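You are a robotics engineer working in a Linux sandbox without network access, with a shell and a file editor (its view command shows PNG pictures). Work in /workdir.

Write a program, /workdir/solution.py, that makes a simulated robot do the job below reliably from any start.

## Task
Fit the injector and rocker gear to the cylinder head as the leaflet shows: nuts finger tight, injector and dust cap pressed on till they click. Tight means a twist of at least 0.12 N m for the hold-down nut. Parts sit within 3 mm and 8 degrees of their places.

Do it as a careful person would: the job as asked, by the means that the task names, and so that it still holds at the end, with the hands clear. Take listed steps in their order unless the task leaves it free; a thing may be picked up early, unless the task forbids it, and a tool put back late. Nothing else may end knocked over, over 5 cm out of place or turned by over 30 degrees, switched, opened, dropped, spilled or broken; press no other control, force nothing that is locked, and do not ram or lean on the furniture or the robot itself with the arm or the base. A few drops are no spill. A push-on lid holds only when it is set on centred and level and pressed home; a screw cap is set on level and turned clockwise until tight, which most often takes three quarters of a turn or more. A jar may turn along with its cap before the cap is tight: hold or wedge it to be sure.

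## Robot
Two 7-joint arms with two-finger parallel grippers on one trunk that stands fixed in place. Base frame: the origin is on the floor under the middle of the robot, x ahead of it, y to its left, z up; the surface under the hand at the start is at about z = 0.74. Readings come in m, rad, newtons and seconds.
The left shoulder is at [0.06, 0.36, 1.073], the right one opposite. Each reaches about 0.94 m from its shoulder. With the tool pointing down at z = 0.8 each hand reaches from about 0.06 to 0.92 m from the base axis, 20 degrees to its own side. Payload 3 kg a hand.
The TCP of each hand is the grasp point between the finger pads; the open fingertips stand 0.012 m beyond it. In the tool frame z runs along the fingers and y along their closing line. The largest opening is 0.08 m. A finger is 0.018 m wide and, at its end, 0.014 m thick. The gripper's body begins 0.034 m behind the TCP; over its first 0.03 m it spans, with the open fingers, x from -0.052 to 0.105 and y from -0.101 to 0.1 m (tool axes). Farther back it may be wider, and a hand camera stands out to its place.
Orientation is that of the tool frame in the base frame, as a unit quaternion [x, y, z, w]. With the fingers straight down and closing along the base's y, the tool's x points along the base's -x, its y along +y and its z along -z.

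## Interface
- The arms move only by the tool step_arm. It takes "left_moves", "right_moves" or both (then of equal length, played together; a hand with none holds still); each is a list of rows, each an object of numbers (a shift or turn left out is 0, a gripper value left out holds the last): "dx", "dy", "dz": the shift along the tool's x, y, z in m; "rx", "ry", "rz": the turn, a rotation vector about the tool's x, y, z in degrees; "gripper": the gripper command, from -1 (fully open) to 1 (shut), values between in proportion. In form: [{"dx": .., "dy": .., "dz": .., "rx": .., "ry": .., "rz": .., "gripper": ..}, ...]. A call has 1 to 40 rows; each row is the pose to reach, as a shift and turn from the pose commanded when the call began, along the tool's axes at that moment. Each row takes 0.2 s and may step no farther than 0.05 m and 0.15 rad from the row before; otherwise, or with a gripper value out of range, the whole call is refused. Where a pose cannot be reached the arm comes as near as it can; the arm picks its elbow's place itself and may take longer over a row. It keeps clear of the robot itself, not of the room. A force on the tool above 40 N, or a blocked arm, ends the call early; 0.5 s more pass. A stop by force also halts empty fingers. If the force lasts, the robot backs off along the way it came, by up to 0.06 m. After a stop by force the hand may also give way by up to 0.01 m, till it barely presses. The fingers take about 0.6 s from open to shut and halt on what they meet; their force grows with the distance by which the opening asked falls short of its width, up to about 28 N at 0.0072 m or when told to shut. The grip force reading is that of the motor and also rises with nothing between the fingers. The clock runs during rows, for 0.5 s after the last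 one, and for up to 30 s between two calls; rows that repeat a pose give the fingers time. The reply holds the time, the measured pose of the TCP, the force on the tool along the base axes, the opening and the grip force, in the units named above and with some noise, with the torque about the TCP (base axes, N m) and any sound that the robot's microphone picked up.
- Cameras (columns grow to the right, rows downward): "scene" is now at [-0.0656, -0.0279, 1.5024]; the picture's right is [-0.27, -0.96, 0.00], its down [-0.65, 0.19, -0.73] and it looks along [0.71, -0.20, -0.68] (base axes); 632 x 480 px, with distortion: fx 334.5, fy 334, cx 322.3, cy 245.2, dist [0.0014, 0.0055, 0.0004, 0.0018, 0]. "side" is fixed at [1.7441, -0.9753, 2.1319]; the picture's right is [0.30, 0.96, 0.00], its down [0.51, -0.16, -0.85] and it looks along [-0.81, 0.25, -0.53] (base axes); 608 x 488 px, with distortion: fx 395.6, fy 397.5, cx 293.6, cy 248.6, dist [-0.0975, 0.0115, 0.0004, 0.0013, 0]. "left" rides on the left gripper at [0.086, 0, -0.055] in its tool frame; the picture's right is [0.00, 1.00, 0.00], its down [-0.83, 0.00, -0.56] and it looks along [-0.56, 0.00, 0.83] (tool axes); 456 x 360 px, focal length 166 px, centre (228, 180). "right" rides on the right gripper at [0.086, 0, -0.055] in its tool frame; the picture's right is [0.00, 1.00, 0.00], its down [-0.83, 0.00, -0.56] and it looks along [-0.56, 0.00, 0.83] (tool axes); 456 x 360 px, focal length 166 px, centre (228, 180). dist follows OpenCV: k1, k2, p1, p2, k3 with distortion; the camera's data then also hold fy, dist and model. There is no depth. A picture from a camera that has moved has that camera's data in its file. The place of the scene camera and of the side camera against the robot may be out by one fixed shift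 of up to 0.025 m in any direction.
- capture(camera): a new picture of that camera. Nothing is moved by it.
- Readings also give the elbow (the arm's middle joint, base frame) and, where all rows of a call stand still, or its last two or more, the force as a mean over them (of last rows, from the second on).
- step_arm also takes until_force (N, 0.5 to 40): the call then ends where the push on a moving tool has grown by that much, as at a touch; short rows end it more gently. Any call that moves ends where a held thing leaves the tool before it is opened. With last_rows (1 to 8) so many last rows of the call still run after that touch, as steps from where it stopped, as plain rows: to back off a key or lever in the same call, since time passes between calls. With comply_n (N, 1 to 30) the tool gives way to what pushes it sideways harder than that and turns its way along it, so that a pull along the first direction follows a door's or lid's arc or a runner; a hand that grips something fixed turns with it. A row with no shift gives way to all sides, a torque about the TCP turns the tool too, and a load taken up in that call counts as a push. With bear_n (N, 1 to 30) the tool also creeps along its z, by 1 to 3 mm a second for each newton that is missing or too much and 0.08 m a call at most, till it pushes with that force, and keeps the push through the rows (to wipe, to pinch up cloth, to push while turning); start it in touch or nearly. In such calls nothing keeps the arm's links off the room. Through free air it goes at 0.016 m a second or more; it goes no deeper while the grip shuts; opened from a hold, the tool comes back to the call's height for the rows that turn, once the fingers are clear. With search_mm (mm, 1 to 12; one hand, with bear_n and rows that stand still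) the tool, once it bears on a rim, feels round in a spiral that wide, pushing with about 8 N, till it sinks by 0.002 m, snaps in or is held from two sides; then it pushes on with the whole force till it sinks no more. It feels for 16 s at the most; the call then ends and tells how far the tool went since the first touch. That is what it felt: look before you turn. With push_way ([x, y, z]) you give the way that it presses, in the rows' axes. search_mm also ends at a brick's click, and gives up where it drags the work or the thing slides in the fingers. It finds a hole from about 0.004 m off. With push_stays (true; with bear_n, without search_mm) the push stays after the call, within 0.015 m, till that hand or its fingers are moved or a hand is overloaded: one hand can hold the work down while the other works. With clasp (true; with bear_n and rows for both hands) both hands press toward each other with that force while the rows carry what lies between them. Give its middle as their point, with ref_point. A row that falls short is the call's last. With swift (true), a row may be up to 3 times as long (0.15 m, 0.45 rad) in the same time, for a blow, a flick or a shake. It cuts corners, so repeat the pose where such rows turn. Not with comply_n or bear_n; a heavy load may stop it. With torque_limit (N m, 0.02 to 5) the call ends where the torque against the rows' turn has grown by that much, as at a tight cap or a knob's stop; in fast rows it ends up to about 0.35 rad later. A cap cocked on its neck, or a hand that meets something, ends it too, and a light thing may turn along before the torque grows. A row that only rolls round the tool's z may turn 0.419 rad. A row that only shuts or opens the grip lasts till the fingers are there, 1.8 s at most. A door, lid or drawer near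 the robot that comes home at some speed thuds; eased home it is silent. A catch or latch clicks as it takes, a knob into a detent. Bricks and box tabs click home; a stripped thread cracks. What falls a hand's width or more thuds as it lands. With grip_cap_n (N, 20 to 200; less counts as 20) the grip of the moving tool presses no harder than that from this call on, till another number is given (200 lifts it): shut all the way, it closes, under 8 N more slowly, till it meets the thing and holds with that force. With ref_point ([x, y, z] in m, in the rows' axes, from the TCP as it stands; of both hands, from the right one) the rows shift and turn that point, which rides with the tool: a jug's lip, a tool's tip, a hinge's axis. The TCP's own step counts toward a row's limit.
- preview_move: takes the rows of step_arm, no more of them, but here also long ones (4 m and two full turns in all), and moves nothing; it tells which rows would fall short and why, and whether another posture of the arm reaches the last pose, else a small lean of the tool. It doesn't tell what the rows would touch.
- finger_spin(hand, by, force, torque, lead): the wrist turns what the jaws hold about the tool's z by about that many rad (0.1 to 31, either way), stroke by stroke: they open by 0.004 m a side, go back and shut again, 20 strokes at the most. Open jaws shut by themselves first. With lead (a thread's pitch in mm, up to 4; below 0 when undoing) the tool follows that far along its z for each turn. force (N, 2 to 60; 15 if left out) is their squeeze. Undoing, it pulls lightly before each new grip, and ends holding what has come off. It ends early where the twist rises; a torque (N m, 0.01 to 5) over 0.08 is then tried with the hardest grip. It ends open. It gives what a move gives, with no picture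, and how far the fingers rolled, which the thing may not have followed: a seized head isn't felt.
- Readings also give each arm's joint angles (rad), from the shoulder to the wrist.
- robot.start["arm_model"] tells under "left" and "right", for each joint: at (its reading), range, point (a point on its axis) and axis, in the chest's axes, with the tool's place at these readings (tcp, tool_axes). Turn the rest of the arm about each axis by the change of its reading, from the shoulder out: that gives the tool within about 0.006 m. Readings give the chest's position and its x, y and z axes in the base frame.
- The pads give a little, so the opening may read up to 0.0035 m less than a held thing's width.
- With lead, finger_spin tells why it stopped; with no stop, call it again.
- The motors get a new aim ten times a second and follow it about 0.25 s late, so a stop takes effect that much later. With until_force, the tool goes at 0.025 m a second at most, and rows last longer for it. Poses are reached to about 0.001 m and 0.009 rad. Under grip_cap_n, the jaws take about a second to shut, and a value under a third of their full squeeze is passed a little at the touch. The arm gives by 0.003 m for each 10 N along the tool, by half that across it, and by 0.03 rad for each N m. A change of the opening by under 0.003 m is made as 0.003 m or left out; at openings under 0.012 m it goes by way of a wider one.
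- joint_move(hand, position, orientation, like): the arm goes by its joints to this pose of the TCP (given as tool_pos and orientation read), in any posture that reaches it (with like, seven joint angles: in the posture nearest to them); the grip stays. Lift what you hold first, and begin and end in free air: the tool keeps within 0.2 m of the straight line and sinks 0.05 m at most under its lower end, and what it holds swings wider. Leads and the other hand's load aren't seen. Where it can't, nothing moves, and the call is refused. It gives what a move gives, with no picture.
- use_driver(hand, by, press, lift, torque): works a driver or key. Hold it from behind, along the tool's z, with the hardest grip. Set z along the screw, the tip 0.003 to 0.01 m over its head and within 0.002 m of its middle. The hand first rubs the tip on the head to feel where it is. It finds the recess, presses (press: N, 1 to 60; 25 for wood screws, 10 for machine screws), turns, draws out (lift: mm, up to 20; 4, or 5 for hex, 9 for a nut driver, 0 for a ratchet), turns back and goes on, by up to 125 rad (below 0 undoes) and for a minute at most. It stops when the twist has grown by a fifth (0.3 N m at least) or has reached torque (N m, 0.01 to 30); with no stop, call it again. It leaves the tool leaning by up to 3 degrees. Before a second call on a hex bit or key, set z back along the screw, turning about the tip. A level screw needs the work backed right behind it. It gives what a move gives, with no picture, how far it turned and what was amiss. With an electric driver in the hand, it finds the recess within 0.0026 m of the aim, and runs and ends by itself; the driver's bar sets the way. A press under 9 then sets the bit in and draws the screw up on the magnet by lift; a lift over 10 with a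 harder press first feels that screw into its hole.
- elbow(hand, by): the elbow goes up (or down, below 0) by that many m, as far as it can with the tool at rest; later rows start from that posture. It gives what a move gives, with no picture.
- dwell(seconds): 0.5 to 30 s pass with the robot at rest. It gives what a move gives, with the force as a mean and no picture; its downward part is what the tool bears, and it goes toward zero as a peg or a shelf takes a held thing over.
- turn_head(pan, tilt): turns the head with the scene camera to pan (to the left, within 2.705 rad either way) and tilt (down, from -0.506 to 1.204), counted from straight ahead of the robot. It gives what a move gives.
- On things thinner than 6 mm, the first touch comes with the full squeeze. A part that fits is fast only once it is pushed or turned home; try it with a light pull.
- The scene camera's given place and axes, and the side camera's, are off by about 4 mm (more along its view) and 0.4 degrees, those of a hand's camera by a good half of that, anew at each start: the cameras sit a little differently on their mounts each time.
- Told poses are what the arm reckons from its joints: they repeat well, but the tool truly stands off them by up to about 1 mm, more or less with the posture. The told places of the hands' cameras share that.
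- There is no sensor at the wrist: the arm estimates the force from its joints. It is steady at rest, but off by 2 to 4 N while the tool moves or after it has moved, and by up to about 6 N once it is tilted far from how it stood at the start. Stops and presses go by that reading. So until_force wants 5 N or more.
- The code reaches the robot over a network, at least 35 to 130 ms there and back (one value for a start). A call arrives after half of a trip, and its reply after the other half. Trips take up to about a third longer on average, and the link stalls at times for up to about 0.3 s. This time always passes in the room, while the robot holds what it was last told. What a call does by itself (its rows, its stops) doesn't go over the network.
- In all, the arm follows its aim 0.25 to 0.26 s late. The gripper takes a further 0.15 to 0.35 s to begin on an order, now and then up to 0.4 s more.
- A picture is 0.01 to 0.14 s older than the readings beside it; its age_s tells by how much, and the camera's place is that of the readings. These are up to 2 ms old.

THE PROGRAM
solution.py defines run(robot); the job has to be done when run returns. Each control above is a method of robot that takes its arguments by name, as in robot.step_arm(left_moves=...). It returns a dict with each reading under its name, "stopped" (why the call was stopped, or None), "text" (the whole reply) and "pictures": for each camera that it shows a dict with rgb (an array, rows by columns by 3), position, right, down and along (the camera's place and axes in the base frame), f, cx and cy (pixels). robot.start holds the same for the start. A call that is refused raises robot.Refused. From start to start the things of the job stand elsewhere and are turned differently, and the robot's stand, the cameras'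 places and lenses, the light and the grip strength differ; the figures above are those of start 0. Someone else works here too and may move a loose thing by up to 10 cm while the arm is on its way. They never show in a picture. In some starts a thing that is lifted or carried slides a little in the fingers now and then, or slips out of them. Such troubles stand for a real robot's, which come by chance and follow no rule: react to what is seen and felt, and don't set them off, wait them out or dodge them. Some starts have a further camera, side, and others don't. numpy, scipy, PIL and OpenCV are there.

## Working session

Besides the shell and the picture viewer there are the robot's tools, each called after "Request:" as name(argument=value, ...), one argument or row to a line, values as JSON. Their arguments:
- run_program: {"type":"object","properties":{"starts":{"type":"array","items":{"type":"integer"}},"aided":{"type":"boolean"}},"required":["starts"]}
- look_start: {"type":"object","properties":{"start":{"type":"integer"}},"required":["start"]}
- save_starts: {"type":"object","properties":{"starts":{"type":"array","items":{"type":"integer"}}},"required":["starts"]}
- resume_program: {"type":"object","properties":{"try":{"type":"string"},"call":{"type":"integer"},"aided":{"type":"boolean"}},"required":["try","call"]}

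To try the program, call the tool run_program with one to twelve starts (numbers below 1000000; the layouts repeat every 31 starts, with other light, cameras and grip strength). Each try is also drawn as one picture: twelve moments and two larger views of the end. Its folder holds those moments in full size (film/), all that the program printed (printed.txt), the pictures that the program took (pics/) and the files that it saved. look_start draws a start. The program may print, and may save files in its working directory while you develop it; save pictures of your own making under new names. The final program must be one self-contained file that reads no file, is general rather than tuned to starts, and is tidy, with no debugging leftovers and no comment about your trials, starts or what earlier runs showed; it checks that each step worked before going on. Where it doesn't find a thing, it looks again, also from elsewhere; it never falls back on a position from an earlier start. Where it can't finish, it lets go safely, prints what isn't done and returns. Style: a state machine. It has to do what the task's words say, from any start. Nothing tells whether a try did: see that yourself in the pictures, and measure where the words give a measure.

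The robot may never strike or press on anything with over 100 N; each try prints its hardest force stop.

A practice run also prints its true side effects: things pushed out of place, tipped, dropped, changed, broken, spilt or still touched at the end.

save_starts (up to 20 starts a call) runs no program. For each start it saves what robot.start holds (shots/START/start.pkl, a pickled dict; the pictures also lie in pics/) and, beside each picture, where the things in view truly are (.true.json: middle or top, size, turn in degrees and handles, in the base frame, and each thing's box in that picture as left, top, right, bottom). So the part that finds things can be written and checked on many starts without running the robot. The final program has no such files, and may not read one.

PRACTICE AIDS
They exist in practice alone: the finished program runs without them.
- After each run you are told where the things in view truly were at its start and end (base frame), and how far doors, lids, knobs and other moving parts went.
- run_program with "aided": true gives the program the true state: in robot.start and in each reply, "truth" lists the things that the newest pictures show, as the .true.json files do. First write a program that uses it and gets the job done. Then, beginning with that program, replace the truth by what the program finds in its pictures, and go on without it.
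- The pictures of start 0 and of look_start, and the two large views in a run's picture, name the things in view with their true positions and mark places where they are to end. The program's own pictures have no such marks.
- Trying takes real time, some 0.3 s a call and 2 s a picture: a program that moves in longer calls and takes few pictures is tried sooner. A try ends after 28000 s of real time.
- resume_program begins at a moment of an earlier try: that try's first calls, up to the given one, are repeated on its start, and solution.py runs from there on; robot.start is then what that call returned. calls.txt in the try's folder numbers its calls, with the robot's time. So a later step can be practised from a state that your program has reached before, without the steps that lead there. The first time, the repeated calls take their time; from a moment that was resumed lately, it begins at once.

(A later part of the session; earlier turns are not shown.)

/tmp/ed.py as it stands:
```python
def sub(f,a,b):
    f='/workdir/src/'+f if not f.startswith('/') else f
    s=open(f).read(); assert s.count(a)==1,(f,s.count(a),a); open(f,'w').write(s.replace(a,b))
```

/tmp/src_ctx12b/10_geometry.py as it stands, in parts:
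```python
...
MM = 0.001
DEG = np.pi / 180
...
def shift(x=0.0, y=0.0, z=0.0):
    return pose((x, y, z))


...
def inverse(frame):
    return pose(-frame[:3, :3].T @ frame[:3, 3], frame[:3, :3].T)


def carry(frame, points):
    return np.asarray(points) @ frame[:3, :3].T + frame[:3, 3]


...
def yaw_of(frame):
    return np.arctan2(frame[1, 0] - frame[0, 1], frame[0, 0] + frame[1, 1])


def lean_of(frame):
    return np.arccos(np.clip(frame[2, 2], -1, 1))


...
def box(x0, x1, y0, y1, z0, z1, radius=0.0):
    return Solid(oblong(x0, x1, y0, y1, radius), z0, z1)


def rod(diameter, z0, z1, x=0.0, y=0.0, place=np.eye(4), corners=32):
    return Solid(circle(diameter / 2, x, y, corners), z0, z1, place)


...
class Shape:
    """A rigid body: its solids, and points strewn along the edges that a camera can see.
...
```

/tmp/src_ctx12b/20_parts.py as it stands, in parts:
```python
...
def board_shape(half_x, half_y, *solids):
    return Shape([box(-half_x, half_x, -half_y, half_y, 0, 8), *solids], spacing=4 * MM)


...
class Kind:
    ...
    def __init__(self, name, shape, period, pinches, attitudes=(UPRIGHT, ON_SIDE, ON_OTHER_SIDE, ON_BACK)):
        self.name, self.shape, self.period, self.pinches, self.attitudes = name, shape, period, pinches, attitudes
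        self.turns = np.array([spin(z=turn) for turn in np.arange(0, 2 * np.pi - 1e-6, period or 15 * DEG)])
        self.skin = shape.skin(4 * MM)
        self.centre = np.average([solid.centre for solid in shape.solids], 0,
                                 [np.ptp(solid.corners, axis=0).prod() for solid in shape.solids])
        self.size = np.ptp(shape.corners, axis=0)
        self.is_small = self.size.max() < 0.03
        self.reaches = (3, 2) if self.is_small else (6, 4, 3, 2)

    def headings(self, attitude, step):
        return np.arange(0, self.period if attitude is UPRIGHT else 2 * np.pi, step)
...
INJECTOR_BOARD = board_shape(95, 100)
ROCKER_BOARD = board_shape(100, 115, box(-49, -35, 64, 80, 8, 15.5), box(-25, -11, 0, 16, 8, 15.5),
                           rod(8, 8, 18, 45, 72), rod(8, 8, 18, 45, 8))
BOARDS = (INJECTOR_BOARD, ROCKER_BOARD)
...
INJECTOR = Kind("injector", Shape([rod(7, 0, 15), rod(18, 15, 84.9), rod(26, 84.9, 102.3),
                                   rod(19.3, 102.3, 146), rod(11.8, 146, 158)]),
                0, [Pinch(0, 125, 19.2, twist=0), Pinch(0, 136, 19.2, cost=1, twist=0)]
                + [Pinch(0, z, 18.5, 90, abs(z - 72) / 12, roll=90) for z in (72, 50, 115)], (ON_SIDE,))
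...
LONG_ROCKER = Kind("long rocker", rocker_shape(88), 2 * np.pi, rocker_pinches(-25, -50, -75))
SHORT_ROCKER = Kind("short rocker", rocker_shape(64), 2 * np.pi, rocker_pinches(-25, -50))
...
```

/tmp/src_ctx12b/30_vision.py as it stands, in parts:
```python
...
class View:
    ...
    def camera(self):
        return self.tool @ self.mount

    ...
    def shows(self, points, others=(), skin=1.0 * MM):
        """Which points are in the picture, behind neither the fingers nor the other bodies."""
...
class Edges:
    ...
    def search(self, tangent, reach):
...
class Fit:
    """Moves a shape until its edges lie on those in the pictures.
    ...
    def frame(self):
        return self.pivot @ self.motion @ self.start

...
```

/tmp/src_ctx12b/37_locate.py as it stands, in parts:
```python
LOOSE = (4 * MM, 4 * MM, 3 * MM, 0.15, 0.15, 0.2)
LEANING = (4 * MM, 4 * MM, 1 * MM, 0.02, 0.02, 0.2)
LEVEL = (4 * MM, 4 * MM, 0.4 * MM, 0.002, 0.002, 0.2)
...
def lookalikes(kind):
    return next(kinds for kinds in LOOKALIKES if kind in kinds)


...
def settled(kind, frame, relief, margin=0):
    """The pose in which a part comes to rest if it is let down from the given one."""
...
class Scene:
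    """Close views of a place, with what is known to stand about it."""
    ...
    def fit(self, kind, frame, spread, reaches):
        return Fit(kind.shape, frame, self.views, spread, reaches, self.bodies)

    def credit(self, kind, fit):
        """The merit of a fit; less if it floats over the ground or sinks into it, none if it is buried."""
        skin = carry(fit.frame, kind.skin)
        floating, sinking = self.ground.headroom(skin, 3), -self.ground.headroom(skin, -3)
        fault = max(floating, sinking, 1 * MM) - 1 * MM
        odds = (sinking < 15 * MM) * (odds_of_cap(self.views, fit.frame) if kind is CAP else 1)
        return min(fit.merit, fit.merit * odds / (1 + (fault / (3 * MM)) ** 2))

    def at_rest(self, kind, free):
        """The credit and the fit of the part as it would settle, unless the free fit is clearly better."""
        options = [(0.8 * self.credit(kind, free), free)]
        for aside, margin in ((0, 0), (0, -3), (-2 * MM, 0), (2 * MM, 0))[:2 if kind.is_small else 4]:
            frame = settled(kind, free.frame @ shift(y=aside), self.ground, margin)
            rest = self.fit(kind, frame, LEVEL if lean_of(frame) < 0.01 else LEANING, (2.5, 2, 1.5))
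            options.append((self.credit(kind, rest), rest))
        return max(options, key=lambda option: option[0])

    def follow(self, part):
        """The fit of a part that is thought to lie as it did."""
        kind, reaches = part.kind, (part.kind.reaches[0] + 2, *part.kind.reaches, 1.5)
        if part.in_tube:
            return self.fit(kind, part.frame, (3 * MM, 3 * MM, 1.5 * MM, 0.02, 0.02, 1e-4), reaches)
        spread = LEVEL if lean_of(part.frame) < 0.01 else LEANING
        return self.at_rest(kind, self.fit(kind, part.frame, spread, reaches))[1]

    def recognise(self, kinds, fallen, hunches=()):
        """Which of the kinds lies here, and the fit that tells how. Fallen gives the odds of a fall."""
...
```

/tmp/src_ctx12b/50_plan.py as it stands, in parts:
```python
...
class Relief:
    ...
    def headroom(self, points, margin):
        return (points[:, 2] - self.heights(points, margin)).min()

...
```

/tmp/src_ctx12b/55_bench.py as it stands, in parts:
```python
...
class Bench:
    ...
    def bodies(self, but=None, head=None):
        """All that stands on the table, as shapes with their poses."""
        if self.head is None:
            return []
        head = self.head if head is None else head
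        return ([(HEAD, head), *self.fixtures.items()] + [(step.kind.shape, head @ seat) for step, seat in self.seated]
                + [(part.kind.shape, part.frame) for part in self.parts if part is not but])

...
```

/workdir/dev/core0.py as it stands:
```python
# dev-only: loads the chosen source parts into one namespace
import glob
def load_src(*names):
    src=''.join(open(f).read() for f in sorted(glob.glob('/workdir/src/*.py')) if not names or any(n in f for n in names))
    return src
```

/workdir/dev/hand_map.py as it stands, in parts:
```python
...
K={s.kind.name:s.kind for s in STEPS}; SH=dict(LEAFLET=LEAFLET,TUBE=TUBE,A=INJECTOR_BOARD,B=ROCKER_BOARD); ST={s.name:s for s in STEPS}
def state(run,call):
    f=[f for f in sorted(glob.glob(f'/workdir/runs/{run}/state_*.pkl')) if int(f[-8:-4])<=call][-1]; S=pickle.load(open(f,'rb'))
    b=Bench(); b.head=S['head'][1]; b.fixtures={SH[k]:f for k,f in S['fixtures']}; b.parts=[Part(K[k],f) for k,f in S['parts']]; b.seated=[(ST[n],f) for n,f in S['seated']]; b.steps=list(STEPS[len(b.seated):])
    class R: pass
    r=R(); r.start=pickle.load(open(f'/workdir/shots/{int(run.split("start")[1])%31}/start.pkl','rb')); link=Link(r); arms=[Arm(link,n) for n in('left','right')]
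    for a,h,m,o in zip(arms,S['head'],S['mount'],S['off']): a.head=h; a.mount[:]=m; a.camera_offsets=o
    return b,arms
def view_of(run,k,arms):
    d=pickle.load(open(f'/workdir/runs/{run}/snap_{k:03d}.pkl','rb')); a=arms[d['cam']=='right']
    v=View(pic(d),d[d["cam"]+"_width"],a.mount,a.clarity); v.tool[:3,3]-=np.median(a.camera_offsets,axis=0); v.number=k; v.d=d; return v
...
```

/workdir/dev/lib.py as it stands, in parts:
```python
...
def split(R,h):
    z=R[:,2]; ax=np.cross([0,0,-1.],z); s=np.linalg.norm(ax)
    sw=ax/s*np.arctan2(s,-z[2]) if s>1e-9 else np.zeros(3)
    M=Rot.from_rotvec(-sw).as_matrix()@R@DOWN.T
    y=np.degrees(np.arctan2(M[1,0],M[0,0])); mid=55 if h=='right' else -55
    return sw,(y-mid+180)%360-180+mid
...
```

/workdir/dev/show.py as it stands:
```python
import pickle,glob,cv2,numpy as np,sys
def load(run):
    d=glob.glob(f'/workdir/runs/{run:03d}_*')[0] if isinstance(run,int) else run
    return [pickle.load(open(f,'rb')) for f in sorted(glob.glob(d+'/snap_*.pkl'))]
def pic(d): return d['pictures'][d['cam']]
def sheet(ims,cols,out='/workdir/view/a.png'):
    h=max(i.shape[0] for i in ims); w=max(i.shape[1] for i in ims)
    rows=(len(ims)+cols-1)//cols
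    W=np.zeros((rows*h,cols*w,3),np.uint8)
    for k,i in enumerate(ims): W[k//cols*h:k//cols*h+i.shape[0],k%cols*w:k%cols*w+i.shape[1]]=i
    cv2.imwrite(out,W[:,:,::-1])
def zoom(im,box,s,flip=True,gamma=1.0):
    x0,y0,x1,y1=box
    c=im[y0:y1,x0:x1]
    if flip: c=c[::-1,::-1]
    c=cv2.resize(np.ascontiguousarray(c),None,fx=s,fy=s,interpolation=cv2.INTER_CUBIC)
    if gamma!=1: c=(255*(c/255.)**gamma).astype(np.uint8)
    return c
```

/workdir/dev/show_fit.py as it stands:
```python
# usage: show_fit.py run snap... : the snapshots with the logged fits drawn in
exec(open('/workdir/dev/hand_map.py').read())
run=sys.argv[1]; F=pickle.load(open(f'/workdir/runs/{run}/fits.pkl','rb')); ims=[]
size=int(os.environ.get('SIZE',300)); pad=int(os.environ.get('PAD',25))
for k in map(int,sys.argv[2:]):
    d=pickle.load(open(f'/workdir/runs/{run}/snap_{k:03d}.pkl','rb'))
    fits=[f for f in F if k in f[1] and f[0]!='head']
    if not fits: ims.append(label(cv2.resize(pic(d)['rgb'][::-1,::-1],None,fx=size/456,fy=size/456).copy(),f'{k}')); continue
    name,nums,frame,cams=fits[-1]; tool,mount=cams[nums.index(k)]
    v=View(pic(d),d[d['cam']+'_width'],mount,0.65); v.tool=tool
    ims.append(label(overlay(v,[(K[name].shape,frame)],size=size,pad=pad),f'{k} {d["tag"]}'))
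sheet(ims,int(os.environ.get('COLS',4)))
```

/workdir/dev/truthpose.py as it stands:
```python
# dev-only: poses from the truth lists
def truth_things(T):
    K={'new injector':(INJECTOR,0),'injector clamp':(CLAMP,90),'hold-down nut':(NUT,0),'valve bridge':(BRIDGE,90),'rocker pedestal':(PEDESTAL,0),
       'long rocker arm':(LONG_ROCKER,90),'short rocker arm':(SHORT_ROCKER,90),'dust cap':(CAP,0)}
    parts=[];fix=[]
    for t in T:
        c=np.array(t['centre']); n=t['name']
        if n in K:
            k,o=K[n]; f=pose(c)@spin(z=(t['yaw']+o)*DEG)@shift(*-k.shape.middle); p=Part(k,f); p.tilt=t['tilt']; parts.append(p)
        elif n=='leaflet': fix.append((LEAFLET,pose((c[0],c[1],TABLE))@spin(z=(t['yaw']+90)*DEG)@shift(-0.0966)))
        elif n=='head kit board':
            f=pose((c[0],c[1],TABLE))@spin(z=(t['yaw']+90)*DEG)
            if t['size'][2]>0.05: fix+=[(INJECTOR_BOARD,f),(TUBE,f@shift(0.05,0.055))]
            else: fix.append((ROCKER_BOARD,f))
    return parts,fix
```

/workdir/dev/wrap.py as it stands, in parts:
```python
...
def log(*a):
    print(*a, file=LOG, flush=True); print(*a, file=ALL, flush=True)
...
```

View /workdir/view/a.png

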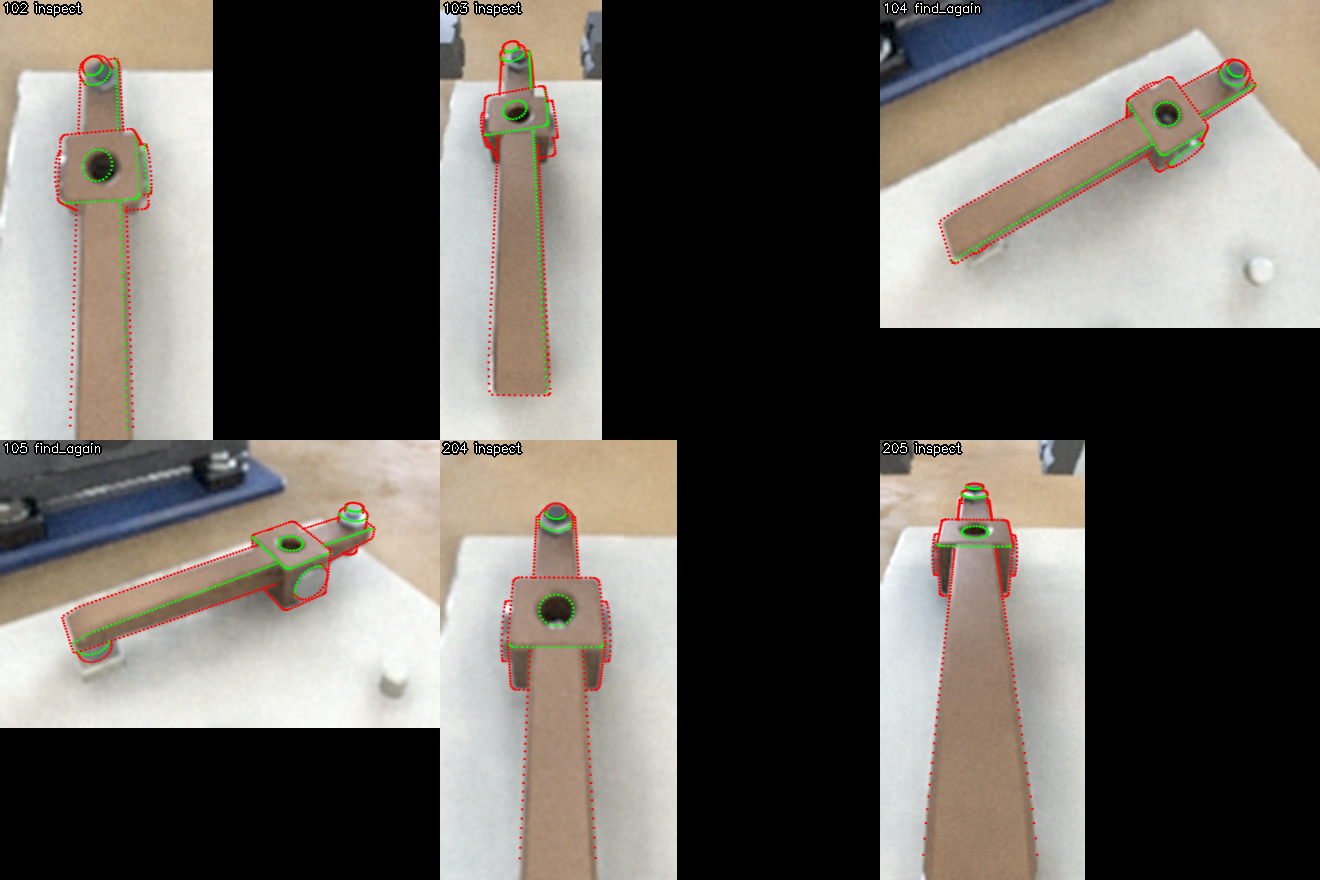

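```bash
cd /workdir; grep -n -A62 "^class Relief" src/*.py | cut -d- -f3- | cut -c1-130; grep -n -A12 "def skin" src/10_geometry.py; cat dev/hand_map.py | head -50; ls runs/040_start363 | grep state | head -40 | tr '\n' ' '; cat dev/mk_resume.py
```

```text
src/50_plan.py:9:class Relief:
    """The height of everything on the table, millimetre by millimetre."""

    CORNER, CELLS, STEP = np.array([0.1, -0.9]), (1150, 1650), 0.1 * MM

    def __init__(self, bodies, floor=TABLE, guarded=True):
        heights = np.full(self.CELLS, round(floor / self.STEP), np.int16)
        for shape, frame in bodies:
            for solid in shape.solids + shape.guards * guarded:
                self.stamp(heights, solid.moved(frame))
        self.grown = {0: heights}

    def cells(self, points):
        return np.clip(np.round((points[:, :2] - self.CORNER) / MM).astype(int), 0, np.subtract(self.CELLS, 1))

    def stamp(self, heights, solid):
        cells = self.cells(solid.corners)
        low, high = cells.min(0), cells.max(0) + 1
        covered = np.zeros(high - low, np.uint8)
        cv2.fillConvexPoly(covered, cv2.convexHull((cells - low)[:, ::-1].astype(np.int32)), 1)
        inside = np.argwhere(covered) + low
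        index = tuple(inside.T)
        heights[index] = np.maximum(heights[index], np.round(solid.top(inside * MM + self.CORNER) / self.STEP))

    def heights(self, points, margin=0):
        """The greatest height within margin millimetres of each point; the least, if the margin is below nought."""
        if margin not in self.grown:
            form = cv2.getStructuringElement(cv2.MORPH_ELLIPSE if margin < 7 else cv2.MORPH_RECT,
                                             (2 * abs(margin) + 1,) * 2)
            self.grown[margin] = (cv2.dilate if margin > 0 else cv2.erode)(self.grown[0], form)
        return self.grown[margin][tuple(self.cells(points).T)] * self.STEP

    def headroom(self, points, margin):
        return (points[:, 2] - self.heights(points, margin)).min()

    def crowding(self, arm, tool, opening):
        """Nought where the hand has ample room, more where it is tight, infinite where it collides."""
        fingers, body = carry(tool, finger_skin(round(opening / MM))), carry(tool, BODY_SKIN)
        at_fingers = self.headroom(fingers, 1)
        if at_fingers < 0.7 * MM or self.headroom(body, 2) < 1.5 * MM or self.headroom(arm.forearm(tool), 15) < 10 * MM:
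            return np.inf
        return (GRAZING * (at_fingers < 1.7 * MM or self.headroom(body, 4) < 2.5 * MM)
                + 1.0 * (self.headroom(fingers, 3) < 1 * MM) + 0.3 * (self.headroom(fingers, 6) < 1 * MM)
                + 0.5 * (self.headroom(body, 10) < 6 * MM))

    def shortfall(self, arm, tool, opening, load):
        """How much higher the hand and its load must be to travel safely."""
        hand = carry(tool, np.vstack([finger_skin(round(opening / MM))[::3], BODY_SKIN, load]))
        return 12 * MM - self.headroom(np.vstack([hand, arm.forearm(tool)]), 15)


class Grip:
    """How a part sits in a hand. The fingertips reach by depth past the pinch; tool is in the part's frame."""

    def __init__(self, pinch, flip, pitch, depth):
        self.pinch, self.width, self.pitch, self.depth = pinch, pinch.width, pitch, depth
        self.firm = pinch.firm and depth > 1 * MM
        self.contact = pinch.frame @ spin(z=flip) @ DOWN @ spin(y=pitch)
        self.tool = self.contact @ shift(z=depth - FINGERTIP)
        self.cost = pinch.cost + min(abs(pitch) / (25 * DEG), 1.5) + (3.2 * MM - depth) / (3 * MM)


SPINNING = Grip(NUT.pinches[0], 0, 0, 3.2 * MM)
163:    def skin(self, spacing):
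164-        """Points all over the surface."""
165-        def steps(length):
166-            return np.linspace(0, 1, int(np.linalg.norm(length, axis=-1).max() / spacing) + 2)[:, None]
167-        ring = np.vstack([a + steps(b - a)[:-1] * (b - a) for a, b in zip(self.low, np.roll(self.low, -1, 0))])
168-        rise, spokes = self.high[0] - self.low[0], ring - self.low.mean(0)
169-        walls = (ring + steps(rise)[:, None] * rise).reshape(-1, 3)
170-        floor = (ring - steps(spokes)[1:, None] * spokes).reshape(-1, 3)
171-        points = np.vstack([walls, floor, floor + rise])
172-        return points[np.unique(np.round(points / spacing * 1.5), axis=0, return_index=True)[1]]
173-
174-    def edges(self):
175-        """Each edge as its two ends and the normals of the two faces that meet there."""
--
235:    def skin(self, spacing):
236-        """Points all over the surface, but for the mouths of the holes."""
237-        points = np.vstack([solid.skin(spacing) for solid in self.solids])
238-        for ring in self.holes:
239-            points = points[np.linalg.norm(points - ring.mean(0), axis=1) > np.ptp(ring[:, 0]) / 2 + 0.5 * MM]
240-        return points
241-
242-    def distance(self, points):
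243-        return np.min([solid.distance(points) for solid in self.solids], axis=0)
244-
245-    def hides(self, eye, points, skin):
246-        hidden = np.zeros(len(points), bool)
247-        for solid in self.solids:
# usage: hand_map.py run snap : draws relief + hand skin from a snapshot
exec(open('/workdir/dev/data.py').read())
K={s.kind.name:s.kind for s in STEPS}; SH=dict(LEAFLET=LEAFLET,TUBE=TUBE,A=INJECTOR_BOARD,B=ROCKER_BOARD); ST={s.name:s for s in STEPS}
def state(run,call):
    f=[f for f in sorted(glob.glob(f'/workdir/runs/{run}/state_*.pkl')) if int(f[-8:-4])<=call][-1]; S=pickle.load(open(f,'rb'))
    b=Bench(); b.head=S['head'][1]; b.fixtures={SH[k]:f for k,f in S['fixtures']}; b.parts=[Part(K[k],f) for k,f in S['parts']]; b.seated=[(ST[n],f) for n,f in S['seated']]; b.steps=list(STEPS[len(b.seated):])
    class R: pass
    r=R(); r.start=pickle.load(open(f'/workdir/shots/{int(run.split("start")[1])%31}/start.pkl','rb')); link=Link(r); arms=[Arm(link,n) for n in('left','right')]
    for a,h,m,o in zip(arms,S['head'],S['mount'],S['off']): a.head=h; a.mount[:]=m; a.camera_offsets=o
    return b,arms
def view_of(run,k,arms):
    d=pickle.load(open(f'/workdir/runs/{run}/snap_{k:03d}.pkl','rb')); a=arms[d['cam']=='right']
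    v=View(pic(d),d[d["cam"]+"_width"],a.mount,a.clarity); v.tool[:3,3]-=np.median(a.camera_offsets,axis=0); v.number=k; v.d=d; return v
def topmap(b,pts,c,half=200,size=400):
    rel=Relief(b.bodies()); H=rel.grown[0]; c=rel.cells(np.array([c]))[0]
    im=H[c[0]-half:c[0]+half,c[1]-half:c[1]+half][::-1,::-1]; im=cv2.applyColorMap(np.clip(np.sqrt((im*1e-4-TABLE+1e-6)/0.27)*255,0,255).astype(np.uint8),cv2.COLORMAP_TURBO)[:,:,::-1].copy()
    for q in rel.cells(pts): im[np.clip(half-1-(q[0]-c[0]),0,2*half-1),np.clip(half-1-(q[1]-c[1]),0,2*half-1)]=255
    return cv2.resize(im,(size,size),interpolation=cv2.INTER_AREA)
def fk(model,q,chest=np.array([0,0,1.0729])):
    T=np.eye(4); P=[];A=[]
    for a0,p,ax,qi in zip(model['at'],model['point'],model['axis'],q):
        p=np.array(p);ax=np.array(ax); P.append(carry(T,p)+chest); A.append(T[:3,:3]@ax)
        T=T@pose(p,ax*(qi-a0))@pose(-p)
    return np.array(P),np.array(A),shift(*chest)@T@pose(model['tcp'],np.array(model['tool_axes']).T)
state_0033.pkl state_0068.pkl state_0147.pkl state_0155.pkl state_0161.pkl state_0227.pkl state_0237.pkl state_0239.pkl state_0240.pkl state_0243.pkl state_0245.pkl state_0252.pkl state_0260.pkl state_0270.pkl state_0271.pkl state_0273.pkl state_0275.pkl state_0281.pkl state_0289.pkl state_0298.pkl state_0300.pkl state_0310.pkl state_0312.pkl state_0314.pkl state_0322.pkl state_0330.pkl state_0340.pkl state_0341.pkl state_0344.pkl state_0353.pkl state_0359.pkl state_0366.pkl state_0372.pkl state_0379.pkl state_0386.pkl state_0394.pkl state_0403.pkl state_0404.pkl state_0406.pkl state_0415.pkl # mk_resume.py RUN CALL [steps to do] -> /tmp/resume.py, a patch that restores the logged state and goes on with choose
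import sys,glob,base64
run,call=sys.argv[1],int(sys.argv[2]); n=int(sys.argv[3]) if len(sys.argv)>3 else 99
f=[f for f in sorted(glob.glob(f'/workdir/runs/{run}/state_*.pkl')) if int(f[-8:-4])<=call][-1]
open('/tmp/resume.py','w').write(f'''
def run(robot):
    import base64
    S=pickle.loads(base64.b64decode({base64.b64encode(open(f,'rb').read())!r}))
    K={{s.kind.name:s.kind for s in STEPS}}; SH=dict(LEAFLET=LEAFLET,TUBE=TUBE,A=INJECTOR_BOARD,B=ROCKER_BOARD); ST={{s.name:s for s in STEPS}}
    job=Job(robot); JOB[0]=job; b=job.bench
    b.head=S['head'][1]; b.fixtures={{SH[k]:f for k,f in S['fixtures']}}; b.parts=[Part(K[k],f) for k,f in S['parts']]; b.seated=[(ST[n],f) for n,f in S['seated']]; b.steps=list(STEPS[len(b.seated):])
    for a,h,m,o in zip(job.arms,S['head'],S['mount'],S['off']): a.head=h; a.mount[:]=m; a.camera_offsets=o
    done=len(b.seated); choose=job.choose
    def limited():
        return job.finish if len(b.seated)>=done+{n} else choose()
    job.choose=limited
    def first():
        del job.survey
        return job.choose
    job.survey=first
    job.run()
''')
print(f)
```

```bash
cd /workdir; ls dev; cat > /tmp/t363.py <<'E'
exec(open('/workdir/dev/hand_map.py').read())
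run='040_start363'; b,arms=state(run,447)
B=b.fixtures[ROCKER_BOARD]; print('board',B[:3,3]*1000,yaw_of(B)/DEG,'pin',carry(B,(45*MM,72*MM,0))*1000)
part=[p for p in b.parts if p.kind is LONG_ROCKER][0]; print(part.frame[:3,3]*1000,lean_of(part.frame)/DEG)
views=[view_of(run,k,arms) for k in (102,103)]
sc=Scene(views,part.middle,b.bodies(part)); kind=part.kind
def show(tag,f):
    skin=carry(f.frame,kind.skin)
    print(tag,(f.frame[:3,3]*1000).round(1),round(lean_of(f.frame)/DEG,1),'cert %.2f merit %.0f credit %.0f'%(f.certainty,f.merit,sc.credit(kind,f)),'float %.1f sink3 %.1f sink5 %.1f'%(1000*sc.ground.headroom(skin,3),-1000*sc.ground.headroom(skin,-3),-1000*sc.ground.headroom(skin,-5)))
reaches=(kind.reaches[0]+2,*kind.reaches,1.5)
for sp in (LEANING,LOOSE):
    free=sc.fit(kind,part.frame,sp,reaches); show('free',free)
    for aside,margin in ((0,0),(0,-3),(0,-5),(-2*MM,0),(2*MM,0)):
        fr=settled(kind,free.frame@shift(y=aside),sc.ground,margin)
        show(f'  {aside} {margin}',sc.fit(kind,fr,LEVEL if lean_of(fr)<0.01 else LEANING,(2.5,2,1.5)))
E
python3 /tmp/t363.py
```

```text
aid1.py
chaos.py
closeups.py
collect.py
core0.py
data.py
hand_map.py
head0.pkl
layouts.pkl
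lg.sh
lib.py
loc_big0.pkl
loc_big16.pkl
loc_nut.pkl
loc_small0.pkl
loc_small1.pkl
m_all.py
m_head.py
m_head2.py
m_parts.py
measure.py
misseat.py
mk_layouts.py
mk_resume.py
ortho.py
probe.py
recal.py
sep.py
show.py
show_fit.py
small.pkl
small.py
stats.py
t_a.py
t_atlas.py
t_b.py
t_bend.py
t_c.py
t_d.py
t_det.py
t_det2.py
t_fa.py
t_fall.py
t_fb.py
t_fg.py
t_fit.py
t_fix.py
t_held.py
t_iso.py
t_lead.py
t_leaf.py
t_loc.py
t_loc3.py
t_map.py
t_nut0.py
t_nut1.py
t_nut2.py
t_nut3.py
t_plan.py
t_r2.py
t_rake.py
t_rake2.py
t_rake3.py
t_rec.py
t_strand.py
t_swivel.py
t_top.py
t_tube.py
t_why.py
t_why2.py
t_why3.py
t_yel.py
tri.py
truth_all.py
truthpose.py
wrap.py
x_unwind.py
board [ 645.22 -324.71  739.65] 0.01315697883951811 pin [ 690.2 -252.7  739.7]
[ 693.07 -251.16  749.79] 1.6699043815855505
free [ 693.6 -250.2  747.2] 0.5 cert 0.94 merit 461 credit 122 float -10.6 sink3 6.0 sink5 1.2
  0 0 [ 695.3 -253.2  757.8] 14.1 cert 0.39 merit 32 credit 32 float -2.3 sink3 -0.5 sink5 -1.1
  0 -3 [ 694.2 -253.6  751.5] 13.5 cert 0.41 merit 89 credit 87 float -7.6 sink3 1.5 sink5 0.7
  0 -5 [ 693.5 -250.3  747.3] 0.0 cert 0.94 merit 458 credit 125 float -10.4 sink3 5.9 sink5 0.4
  -0.002 0 [ 695.3 -250.7  758.1] 6.8 cert 0.28 merit -87 credit -87 float -1.1 sink3 -0.4 sink5 -0.4
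  0.002 0 [ 695.2 -251.8  757.3] 15.1 cert 0.29 merit -105 credit -105 float -2.2 sink3 -0.6 sink5 -1.0
free [ 693.6 -249.9  747. ] 1.1 cert 0.93 merit 461 credit 116 float -10.8 sink3 6.2 sink5 1.4
  0 0 [ 695.3 -253.1  757.8] 13.8 cert 0.39 merit 33 credit 33 float -2.3 sink3 -0.5 sink5 -1.0
  0 -3 [ 694.3 -253.5  751.7] 13.1 cert 0.40 merit 85 credit 84 float -7.4 sink3 1.3 sink5 0.3
  0 -5 [ 693.5 -250.3  747.3] 0.0 cert 0.94 merit 456 credit 125 float -10.4 sink3 5.9 sink5 0.4
  -0.002 0 [ 695.3 -250.9  758.1] 6.4 cert 0.28 merit -86 credit -86 float -1.0 sink3 -0.4 sink5 -0.4
  0.002 0 [ 695.2 -251.6  757.4] 14.5 cert 0.28 merit -112 credit -112 float -2.1 sink3 -0.6 sink5 -1.1
```

```bash
cd /workdir; cat > /tmp/tpin.py <<'E'
exec(open('/workdir/dev/hand_map.py').read())
PIN=Shape([rod(8,8,18)],spacing=MM)
import collections
for run in sorted(glob.glob('runs/040_*'))+sorted(glob.glob('runs/039_*'))[:6]:
    run=run.split('/')[1]
    b,arms=state(run,200); B=b.fixtures[ROCKER_BOARD]
    n=len(glob.glob(f'runs/{run}/snap_*.pkl')); V=[view_of(run,k,arms) for k in range(20,min(n,60))]
    out=[]
    for xy in ((45,72),(45,8)):
        p=carry(B,(xy[0]*MM,xy[1]*MM,14*MM))
        vs=[v for v in V if v.shows(p[None],b.bodies()[:1])[0] and np.linalg.norm(v.camera[:3,3]-p)<0.2]
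        if len(vs)<2: out.append(None); continue
        f=max((Fit(PIN,B@shift((xy[0]+dx)*MM,(xy[1]+dy)*MM),vs,(4*MM,4*MM,0.5*MM,1e-4,1e-4,1e-4),(4,3,2,1.5)) for dx in(-3,0,3) for dy in(-3,0,3)),key=lambda f:f.support)
        out.append((np.round((inverse(B)@f.frame)[:3,3]*1000,1).tolist(),round(float(f.support),2),len(vs)))
    print(run,out)
E
python3 /tmp/tpin.py 2>&1 | tail -20; sed -n 1,60p dev/t_rec.py
```

```text
040_start351 [([48.6, 74.2, -0.1], 0.64, 10), ([48.4, 9.6, -0.3], 0.55, 7)]
040_start352 [([47.1, 74.8, -0.2], 0.58, 4), ([47.4, 10.4, 0.4], 0.44, 3)]
040_start353 [([47.4, 74.5, -0.1], 0.52, 3), ([48.0, 9.5, -0.1], 0.47, 3)]
040_start354 [([47.6, 75.0, 0.0], 0.56, 3), ([48.0, 10.0, -0.5], 0.48, 4)]
040_start356 [([47.3, 74.5, 0.2], 0.45, 3), ([48.1, 10.2, -0.0], 0.42, 6)]
040_start357 [None, None]
040_start358 [([48.8, 75.3, 0.0], 0.52, 4), ([47.8, 10.1, -0.1], 0.6, 3)]
040_start359 [None, ([47.7, 9.3, 0.1], 0.5, 2)]
040_start360 [None, ([48.0, 9.5, 0.0], 0.53, 2)]
040_start361 [([47.8, 74.3, -0.0], 0.38, 2), ([48.1, 9.3, -0.2], 0.43, 7)]
040_start362 [([47.9, 74.5, 0.0], 0.35, 2), ([48.0, 8.9, 0.0], 0.4, 2)]
040_start363 [([50.0, 76.4, 0.1], 0.28, 6), ([47.9, 9.6, -0.2], 0.45, 7)]
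039_start333 [([48.3, 74.2, 0.2], 0.5, 4), ([47.8, 8.7, 0.0], 0.51, 3)]
039_start334 [([48.5, 74.3, -0.1], 0.37, 2), None]
039_start335 [([47.1, 75.0, 0.0], 0.31, 5), ([48.0, 9.9, 0.1], 0.42, 4)]
039_start339 [([46.5, 74.9, -0.3], 0.59, 6), ([47.3, 10.1, -0.8], 0.52, 5)]
039_start340 [([48.3, 75.5, 0.3], 0.53, 3), ([48.6, 10.2, 0.0], 0.55, 4)]
039_start341 [([48.1, 74.0, -0.1], 0.67, 5), ([48.5, 9.5, 0.1], 0.23, 9)]
# usage: t_rec.py SHARE runprefix... : replays the logged recognitions (all doubtful ones, a share of the good ones)
exec(open('/workdir/dev/hand_map.py').read())
import re,random
random.seed(1); share=float(sys.argv[1])
TN={'injector':'new injector','clamp':'injector clamp','nut':'hold-down nut','bridge':'valve bridge','pedestal':'rocker pedestal','long rocker':'long rocker arm','short rocker':'short rocker arm','dust cap':'dust cap'}
n=0;good=0;t0=time.time()
for f in sorted(sum((glob.glob(f'/workdir/runs/{p}*/log.txt') for p in sys.argv[2:]),[])):
    run=f.split('/')[-2]; call=0; F=pickle.load(open(f'/workdir/runs/{run}/fits.pkl','rb')); cnt=0
    for l in open(f):
        if l.startswith('=='): call=int(re.search(r'#(\d+)',l).group(1))
        m=re.search(r'clarity \[(.*)\]',l)
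        if m: cl=[float(x) for x in re.findall(r'0\.\d+',m.group(1))]
        m=re.search(r'recognise ([a-z ]+) v\[(\d+), (\d+)\] sup ([\d.]+).*lean (\d+) err \[(.*)\] true tilt (\d+)',l)
        if not m: continue
        kind=K[m.group(1)]; nums=[int(m.group(2)),int(m.group(3))]; err=np.array([float(x) for x in m.group(6).split()]); e=np.linalg.norm(err)
        was=e<3 and (abs(int(m.group(5))-int(m.group(7)))<20 or kind is CLAMP)
        if was and float(m.group(4))>0.4 and random.random()>share: continue
        if e>100:
            cnt+=1
            if cnt>4: continue
        frame=[x for x in F if x[1]==nums][0][2]; mid=carry(frame,kind.shape.middle)
        b,arms=state(run,call)
        for a,c in zip(arms,cl): a.clarity=c
        views=[view_of(run,k,arms) for k in nums]
        point=(mid-err*MM if e<70 else mid)+np.array([random.gauss(0,2*MM),random.gauss(0,2*MM),0])
        b.parts=[p for p in b.parts if np.linalg.norm(p.middle-point)>0.02 and (p.kind is not kind or np.linalg.norm(p.middle-point)>0.07)]
        k2,fit=Scene(views,point,nearby(b.bodies(),point,0.25)).recognise(lookalikes(kind), 0.9 if kind.is_small or b.steps[0].kind is kind and call>150 else 0)
        txt='nothing'; ok=e>70
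        if k2:
            c=carry(fit.frame,k2.shape.middle); T=[t for t in views[-1].d['truth'] if t['name']==TN[k2.name]]
            t=min(T,key=lambda t:np.linalg.norm(c-t['centre'])) if T else dict(centre=c+1,tilt=0); e2=np.linalg.norm(c-t['centre'])/MM
            ok=e2<3 and (abs(lean_of(fit.frame)/DEG-t['tilt'])<20 or k2 is CLAMP); txt=f"{k2.name} cert {fit.certainty:.2f} err {e2:.1f} lean {lean_of(fit.frame)/DEG:.0f}/{t['tilt']}"
        n+=1; good+=ok
        if not ok or not was or (k2 and fit.certainty<0.6): print('ok ' if ok else 'BAD',run[2:].replace('_start','/'),nums[0],f"was {kind.name} {float(m.group(4))/views[0].clarity:.2f} e={e:.0f} ->",txt,flush=True)
print(good,n,f'{(time.time()-t0)/n:.1f}s each')
```

```bash
cd /workdir; cat > /tmp/tpad.py <<'E'
exec(open('/workdir/dev/hand_map.py').read())
PAD=Shape([box(-7,7,-8,8,8,15.5)],spacing=MM)
for run in sorted(glob.glob('runs/040_*'))[:8]+sorted(glob.glob('runs/039_*'))[:6]:
    run=run.split('/')[1]
    b,arms=state(run,200); B=b.fixtures[ROCKER_BOARD]
    n=len(glob.glob(f'runs/{run}/snap_*.pkl')); V=[view_of(run,k,arms) for k in range(20,min(n,60))]
    out=[]
    for xy in ((-42,72),(-18,8)):
        p=carry(B,(xy[0]*MM,xy[1]*MM,14*MM))
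        vs=[v for v in V if v.shows(p[None],b.bodies()[:1])[0] and np.linalg.norm(v.camera[:3,3]-p)<0.2]
        if len(vs)<2: out.append(None); continue
        f=max((Fit(PAD,B@shift((xy[0]+dx)*MM,(xy[1]+dy)*MM),vs,(4*MM,4*MM,0.5*MM,1e-4,1e-4,1e-4),(4,3,2,1.5)) for dx in(-3,0,3) for dy in(-3,0,3)),key=lambda f:f.support)
        out.append((np.round((inverse(B)@f.frame)[:3,3]*1000,1).tolist(),round(float(f.support),2),len(vs)))
    print(run,out)
E
python3 /tmp/tpad.py 2>&1 | tail -20; head -5 dev/data.py; (time python3 dev/t_rec.py 0.5 040 > /tmp/rec_before.txt) 2>&1 | grep real; tail -25 /tmp/rec_before.txt | cut -c1-150
```

```text
040_start351 [([-39.9, 74.0, 0.2], 0.55, 8), ([-15.9, 10.0, -0.0], 0.55, 3)]
040_start352 [([-39.1, 75.2, 0.3], 0.33, 2), None]
040_start353 [([-40.1, 74.3, -0.0], 0.35, 7), ([-15.7, 10.0, 0.5], 0.38, 7)]
040_start354 [([-41.3, 74.4, 0.1], 0.46, 2), None]
040_start356 [([-40.8, 74.9, -0.0], 0.48, 3), ([-16.7, 8.9, 0.3], 0.41, 4)]
040_start357 [([-40.0, 75.7, 0.1], 0.28, 2), None]
040_start358 [([-39.3, 75.3, 0.2], 0.53, 2), ([-15.0, 10.3, 0.1], 0.53, 2)]
040_start359 [([-41.3, 73.0, 0.1], 0.36, 3), ([-16.7, 9.0, 0.4], 0.49, 2)]
039_start333 [([-40.2, 74.1, 0.2], 0.46, 3), ([-16.1, 8.5, 0.7], 0.41, 3)]
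039_start334 [None, None]
039_start335 [([-40.5, 74.7, 0.3], 0.42, 3), ([-16.1, 8.8, -0.0], 0.37, 2)]
039_start339 [None, ([-16.5, 9.6, 0.1], 0.45, 2)]
039_start340 [None, ([-15.5, 9.9, 0.4], 0.49, 3)]
039_start341 [([-40.3, 73.3, 0.2], 0.44, 5), ([-17.3, 9.3, -0.2], 0.33, 9)]
import sys,time,glob,os; sys.path.insert(0,'/workdir/dev')
from core0 import load_src
exec(load_src()); exec(open('/workdir/dev/truthpose.py').read())
from show import *
np.set_printoptions(precision=2,suppress=True,linewidth=190)
real	0m0.897s
```

```bash
cd /workdir; python3 - <<'E'
exec(open('/tmp/ed.py').read())
sub('20_parts.py', '''ROCKER_BOARD = board_shape(100, 115, box(-49, -35, 64, 80, 8, 15.5), box(-25, -11, 0, 16, 8, 15.5),
                           rod(8, 8, 18, 45, 72), rod(8, 8, 18, 45, 8))''', '''ROCKER_BOARD = board_shape(100, 115, box(-47, -33, 66.5, 82.5, 8, 15.5), box(-23, -9, 1.5, 17.5, 8, 15.5),
                           rod(8, 8, 18, 48, 74.5), rod(8, 8, 18, 48, 9.5))''')
sub('37_locate.py', '''        floating, sinking = self.ground.headroom(skin, 3), -self.ground.headroom(skin, -3)
''', '''        floating, sinking = self.ground.headroom(skin, 3), -self.ground.headroom(skin, -kind.leeway)
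''')
sub('37_locate.py', '''((0, 0), (0, -3), (-2 * MM, 0), (2 * MM, 0))''', '''((0, 0), (0, -kind.leeway), (-2 * MM, 0), (2 * MM, 0))''')
sub('20_parts.py', '''        self.reaches = (3, 2) if self.is_small else (6, 4, 3, 2)
''', '''        self.reaches = (3, 2) if self.is_small else (6, 4, 3, 2)
        self.leeway = 3 if self.is_small else 5  # mm by which it may seem to overlap an edge or a pin
''')
E
cat > /tmp/treg.py <<'E'
exec(open('/workdir/dev/hand_map.py').read())
import re,random
random.seed(2); n=0; bad=0
for f in sorted(sum((glob.glob(f'/workdir/runs/{p}*/log.txt') for p in sys.argv[1:]),[])):
    run=f.split('/')[-2]; call=0; F=pickle.load(open(f'/workdir/runs/{run}/fits.pkl','rb')); cl=[.6,.6]
    for l in open(f):
        if l.startswith('=='): call=int(re.search(r'#(\d+)',l).group(1))
        m=re.search(r'clarity \[(.*)\]',l)
        if m: cl=[float(x) for x in re.findall(r'0\.\d+',m.group(1))]
        m=re.search(r'(recognise|follow) (?:d=[\d.]+ )?([a-z ]+) v\[(\d+), (\d+)\] sup ([\d.]+)',l)
        if not m: continue
        kind=K[m.group(2)]; nums=[int(m.group(3)),int(m.group(4))]
        if kind.is_small or kind is INJECTOR: continue
        if m.group(1)=='recognise' and random.random()>0.3: continue
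        frame=[x for x in F if x[1]==nums][0][2]; mid=carry(frame,kind.shape.middle)
        b,arms=state(run,max(call,150))
        for a,c in zip(arms,cl): a.clarity=c
        views=[view_of(run,k,arms) for k in nums]
        same=[p for p in b.parts if p.kind is kind and np.linalg.norm(p.middle-mid)<0.02]
        b.parts=[p for p in b.parts if np.linalg.norm(p.middle-mid)>0.02]
        sc=Scene(views,mid,b.bodies())
        if m.group(1)=='follow':
            if not same: continue
            k2,fit=kind,sc.follow(same[0])
        else: k2,fit=sc.recognise(lookalikes(kind),0.9 if call>150 else 0)
        was=float(m.group(5)); n+=1
        if k2 is None: print(run,nums,kind.name,was,'nothing'); continue
        d=np.linalg.norm(carry(fit.frame,k2.shape.middle)-mid)/MM
        if d>1.2 or abs(fit.support-was)>0.05 or k2 is not kind:
            bad+=1; print(run[4:],m.group(1),nums,kind.name,k2 is kind,f'sup {was:.2f}->{fit.support:.2f} d={d:.1f} lean {lean_of(frame)/DEG:.0f}->{lean_of(fit.frame)/DEG:.0f}',flush=True)
print(n,bad)
E
(time (python3 /tmp/treg.py 040 > /tmp/r1.txt 2>&1 & python3 /tmp/treg.py 039 > /tmp/r2.txt 2>&1; wait)) 2>&1 | grep real; cat /tmp/r1.txt /tmp/r2.txt | cut -c1-130
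```

```text
real	4m56.422s
start351 recognise [26, 27] short rocker False sup 0.28->0.29 d=8.3 lean 3->7
start359 recognise [34, 35] long rocker True sup 0.45->0.27 d=11.8 lean 6->3
start361 recognise [68, 69] bridge True sup 0.46->0.41 d=0.5 lean 0->0
start363 recognise [24, 25] short rocker False sup 0.49->0.61 d=10.1 lean 0->0
start363 recognise [28, 29] long rocker True sup 0.49->0.62 d=2.3 lean 1->0
start363 follow [102, 103] long rocker True sup 0.32->0.65 d=2.8 lean 13->0
start363 follow [106, 107] long rocker True sup 0.34->0.65 d=4.1 lean 14->0
start363 recognise [108, 109] long rocker True sup 0.41->0.59 d=2.2 lean 7->0
start363 follow [110, 111] long rocker True sup 0.33->0.57 d=6.4 lean 6->0
start363 recognise [112, 113] short rocker False sup 0.46->0.59 d=9.3 lean 2->0
start363 recognise [126, 127] long rocker True sup 0.49->0.62 d=2.3 lean 1->0
start363 recognise [128, 129] long rocker True sup 0.51->0.59 d=1.4 lean 1->0
start363 follow [130, 131] long rocker True sup 0.32->0.64 d=3.8 lean 13->0
start363 follow [134, 135] long rocker True sup 0.40->0.62 d=3.2 lean 13->0
start363 recognise [148, 149] long rocker True sup 0.53->0.60 d=1.8 lean 2->0
start363 recognise [152, 153] short rocker False sup 0.46->0.61 d=9.3 lean 2->0
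start363 recognise [154, 155] long rocker True sup 0.52->0.58 d=1.7 lean 4->0
start363 follow [156, 157] long rocker True sup 0.32->0.56 d=7.2 lean 7->0
start363 follow [160, 161] long rocker True sup 0.31->0.58 d=3.7 lean 13->0
start363 follow [164, 165] long rocker True sup 0.37->0.60 d=8.3 lean 7->0
start363 follow [168, 169] long rocker True sup 0.40->0.61 d=7.2 lean 7->0
start363 recognise [170, 171] long rocker True sup 0.53->0.59 d=1.5 lean 1->0
start363 follow [174, 175] long rocker True sup 0.31->0.52 d=7.9 lean 8->0
start363 follow [178, 179] long rocker True sup 0.40->0.61 d=3.0 lean 15->0
start363 recognise [180, 181] short rocker False sup 0.49->0.61 d=9.7 lean 2->0
137 25
start339 recognise [34, 35] bridge True sup 0.33->0.34 d=1.7 lean 2->10
start341 recognise [38, 39] short rocker True sup 0.59->0.66 d=1.2 lean 1->0
start348 recognise [26, 27] pedestal True sup 0.30->0.44 d=12.4 lean 0->0
111 3
```

```bash
cd /workdir; grep -n "recognise" runs/040_start359/log.txt | head -14 | cut -c1-150; grep -n "follow.*long rocker" runs/040_start359/log.txt | cut -c1-150; cat > /tmp/t359.py <<'E'
exec(open('/workdir/dev/hand_map.py').read())
import re
run='040_start359'; F=pickle.load(open(f'/workdir/runs/{run}/fits.pkl','rb')); nums=[34,35]; kind=LONG_ROCKER
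frame=[x for x in F if x[1]==nums][0][2]; mid=carry(frame,kind.shape.middle); print(mid)
cl=[float(x) for x in re.findall(r'0\.\d+',re.search(r'clarity \[(.*)\]',open(f'runs/{run}/log.txt').read()).group(1))]
b,arms=state(run,150)
for a,c in zip(arms,cl): a.clarity=c
views=[view_of(run,k,arms) for k in nums]; b.parts=[p for p in b.parts if np.linalg.norm(p.middle-mid)>0.02]
for lee in (3,5):
    LONG_ROCKER.leeway=SHORT_ROCKER.leeway=lee
    for off in ((0,0,0),(.004,0,0),(0,.004,0)):
        k,f=Scene(views,mid+off,b.bodies()).recognise(lookalikes(kind),0)
        print(lee,k.name,f.support,carry(f.frame,k.shape.middle),lean_of(f.frame)/DEG)
E
python3 /tmp/t359.py;  SIZE=440 COLS=3 python3 dev/show_fit.py 040_start359 34 35
```

```text
6:  recognise pedestal v[20, 21] sup 0.46 moved [-0.   0.   0.3][-0.   0.3 -0. ] at [ 763.9 -498.3  746.9] lean 8 
7:  recognise clamp v[22, 23] sup 0.37 moved [0.6 0.  2.4][ -2.4 -11.    0.9] at [578.7 185.8 749.2] lean 11 
8:  recognise nothing at [ 597.4 -244.7  753.7]
9:  recognise long rocker v[26, 27] sup 0.47 moved [-0.2 -0.1  0.2][ 0.5 -1.9 -0.2] at [629.4 -94.6 741.1] lean 5 
10:  recognise long rocker v[28, 29] sup 0.47 moved [-1.9 -0.2  0.2][ 0.5 -0.1 -0.1] at [629.5 -94.7 741.7] lean 6 
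11:  recognise short rocker v[30, 31] sup 0.46 moved [0. 0. 0.][0.  0.  0.1] at [ 605.1 -271.6  740. ] lean 0 
12:  recognise long rocker v[32, 33] sup 0.43 moved [-0.  -0.   0.3][ 0.7 -0.8 -0.2] at [628.7 -94.6 741.1] lean 5 
13:  recognise long rocker v[34, 35] sup 0.45 moved [-1.8 -0.2  0.2][ 0.7 -0.2  0.1] at [629.8 -94.6 741.6] lean 6 
14:  recognise long rocker v[36, 37] sup 0.44 moved [0.  0.  0.4][ 0.7 -0.7 -0.2] at [628.6 -94.6 741.2] lean 5 
15:  recognise long rocker v[38, 39] sup 0.46 moved [1.4 0.3 0.4][ 0.5 -1.7 -0.6] at [629.1 -94.6 741.4] lean 5 
16:  recognise long rocker v[40, 41] sup 0.50 moved [1.9 0.3 0.1][ 0.4 -0.4 -0.1] at [628.6 -94.6 741. ] lean 5 
17:  recognise bridge v[42, 43] sup 0.58 moved [-0.  -0.   0.2][ 0.  -0.   0.3] at [ 721.9 -341.9  740.2] lean 0 
18:  recognise bridge v[44, 45] sup 0.67 moved [0.2 0.1 0.8][ 0. -0.  0.] at [ 866.9 -357.   748.6] lean 0 
20:  recognise dust cap v[46, 47] sup 0.69 moved [0.  0.  0.1][ 0.   0.  -3.3] at [560.1 -39.6 740.1] lean 0 
188:  follow d=0.4 long rocker v[107, 108] sup 0.38 moved [-0.   0.2  0.3][ 0.2 -0.6 -0.1] at [628.9 -94.5 741.4] lean 5 
201:  follow d=0.5 long rocker v[113, 114] sup 0.60 moved [0.  0.  0.5][0.4 0.2 0. ] at [ 544.2 -533.2  741.3] lean 5 
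[ 0.62 -0.07  0.75]
3 long rocker 0.27047149626186534 [ 0.62 -0.07  0.76] 3.1210366969022987
3 long rocker 0.4545974806032093 [ 0.62 -0.07  0.75] 5.870756675596478
3 long rocker 0.4500963808247834 [ 0.62 -0.07  0.75] 5.2877739589999795
5 long rocker 0.27047149626186534 [ 0.62 -0.07  0.76] 3.1210366969022987
5 long rocker 0.4545974806032093 [ 0.62 -0.07  0.75] 5.870756675596478
5 long rocker 0.4500963808247834 [ 0.62 -0.07  0.75] 5.2877739589999795
```

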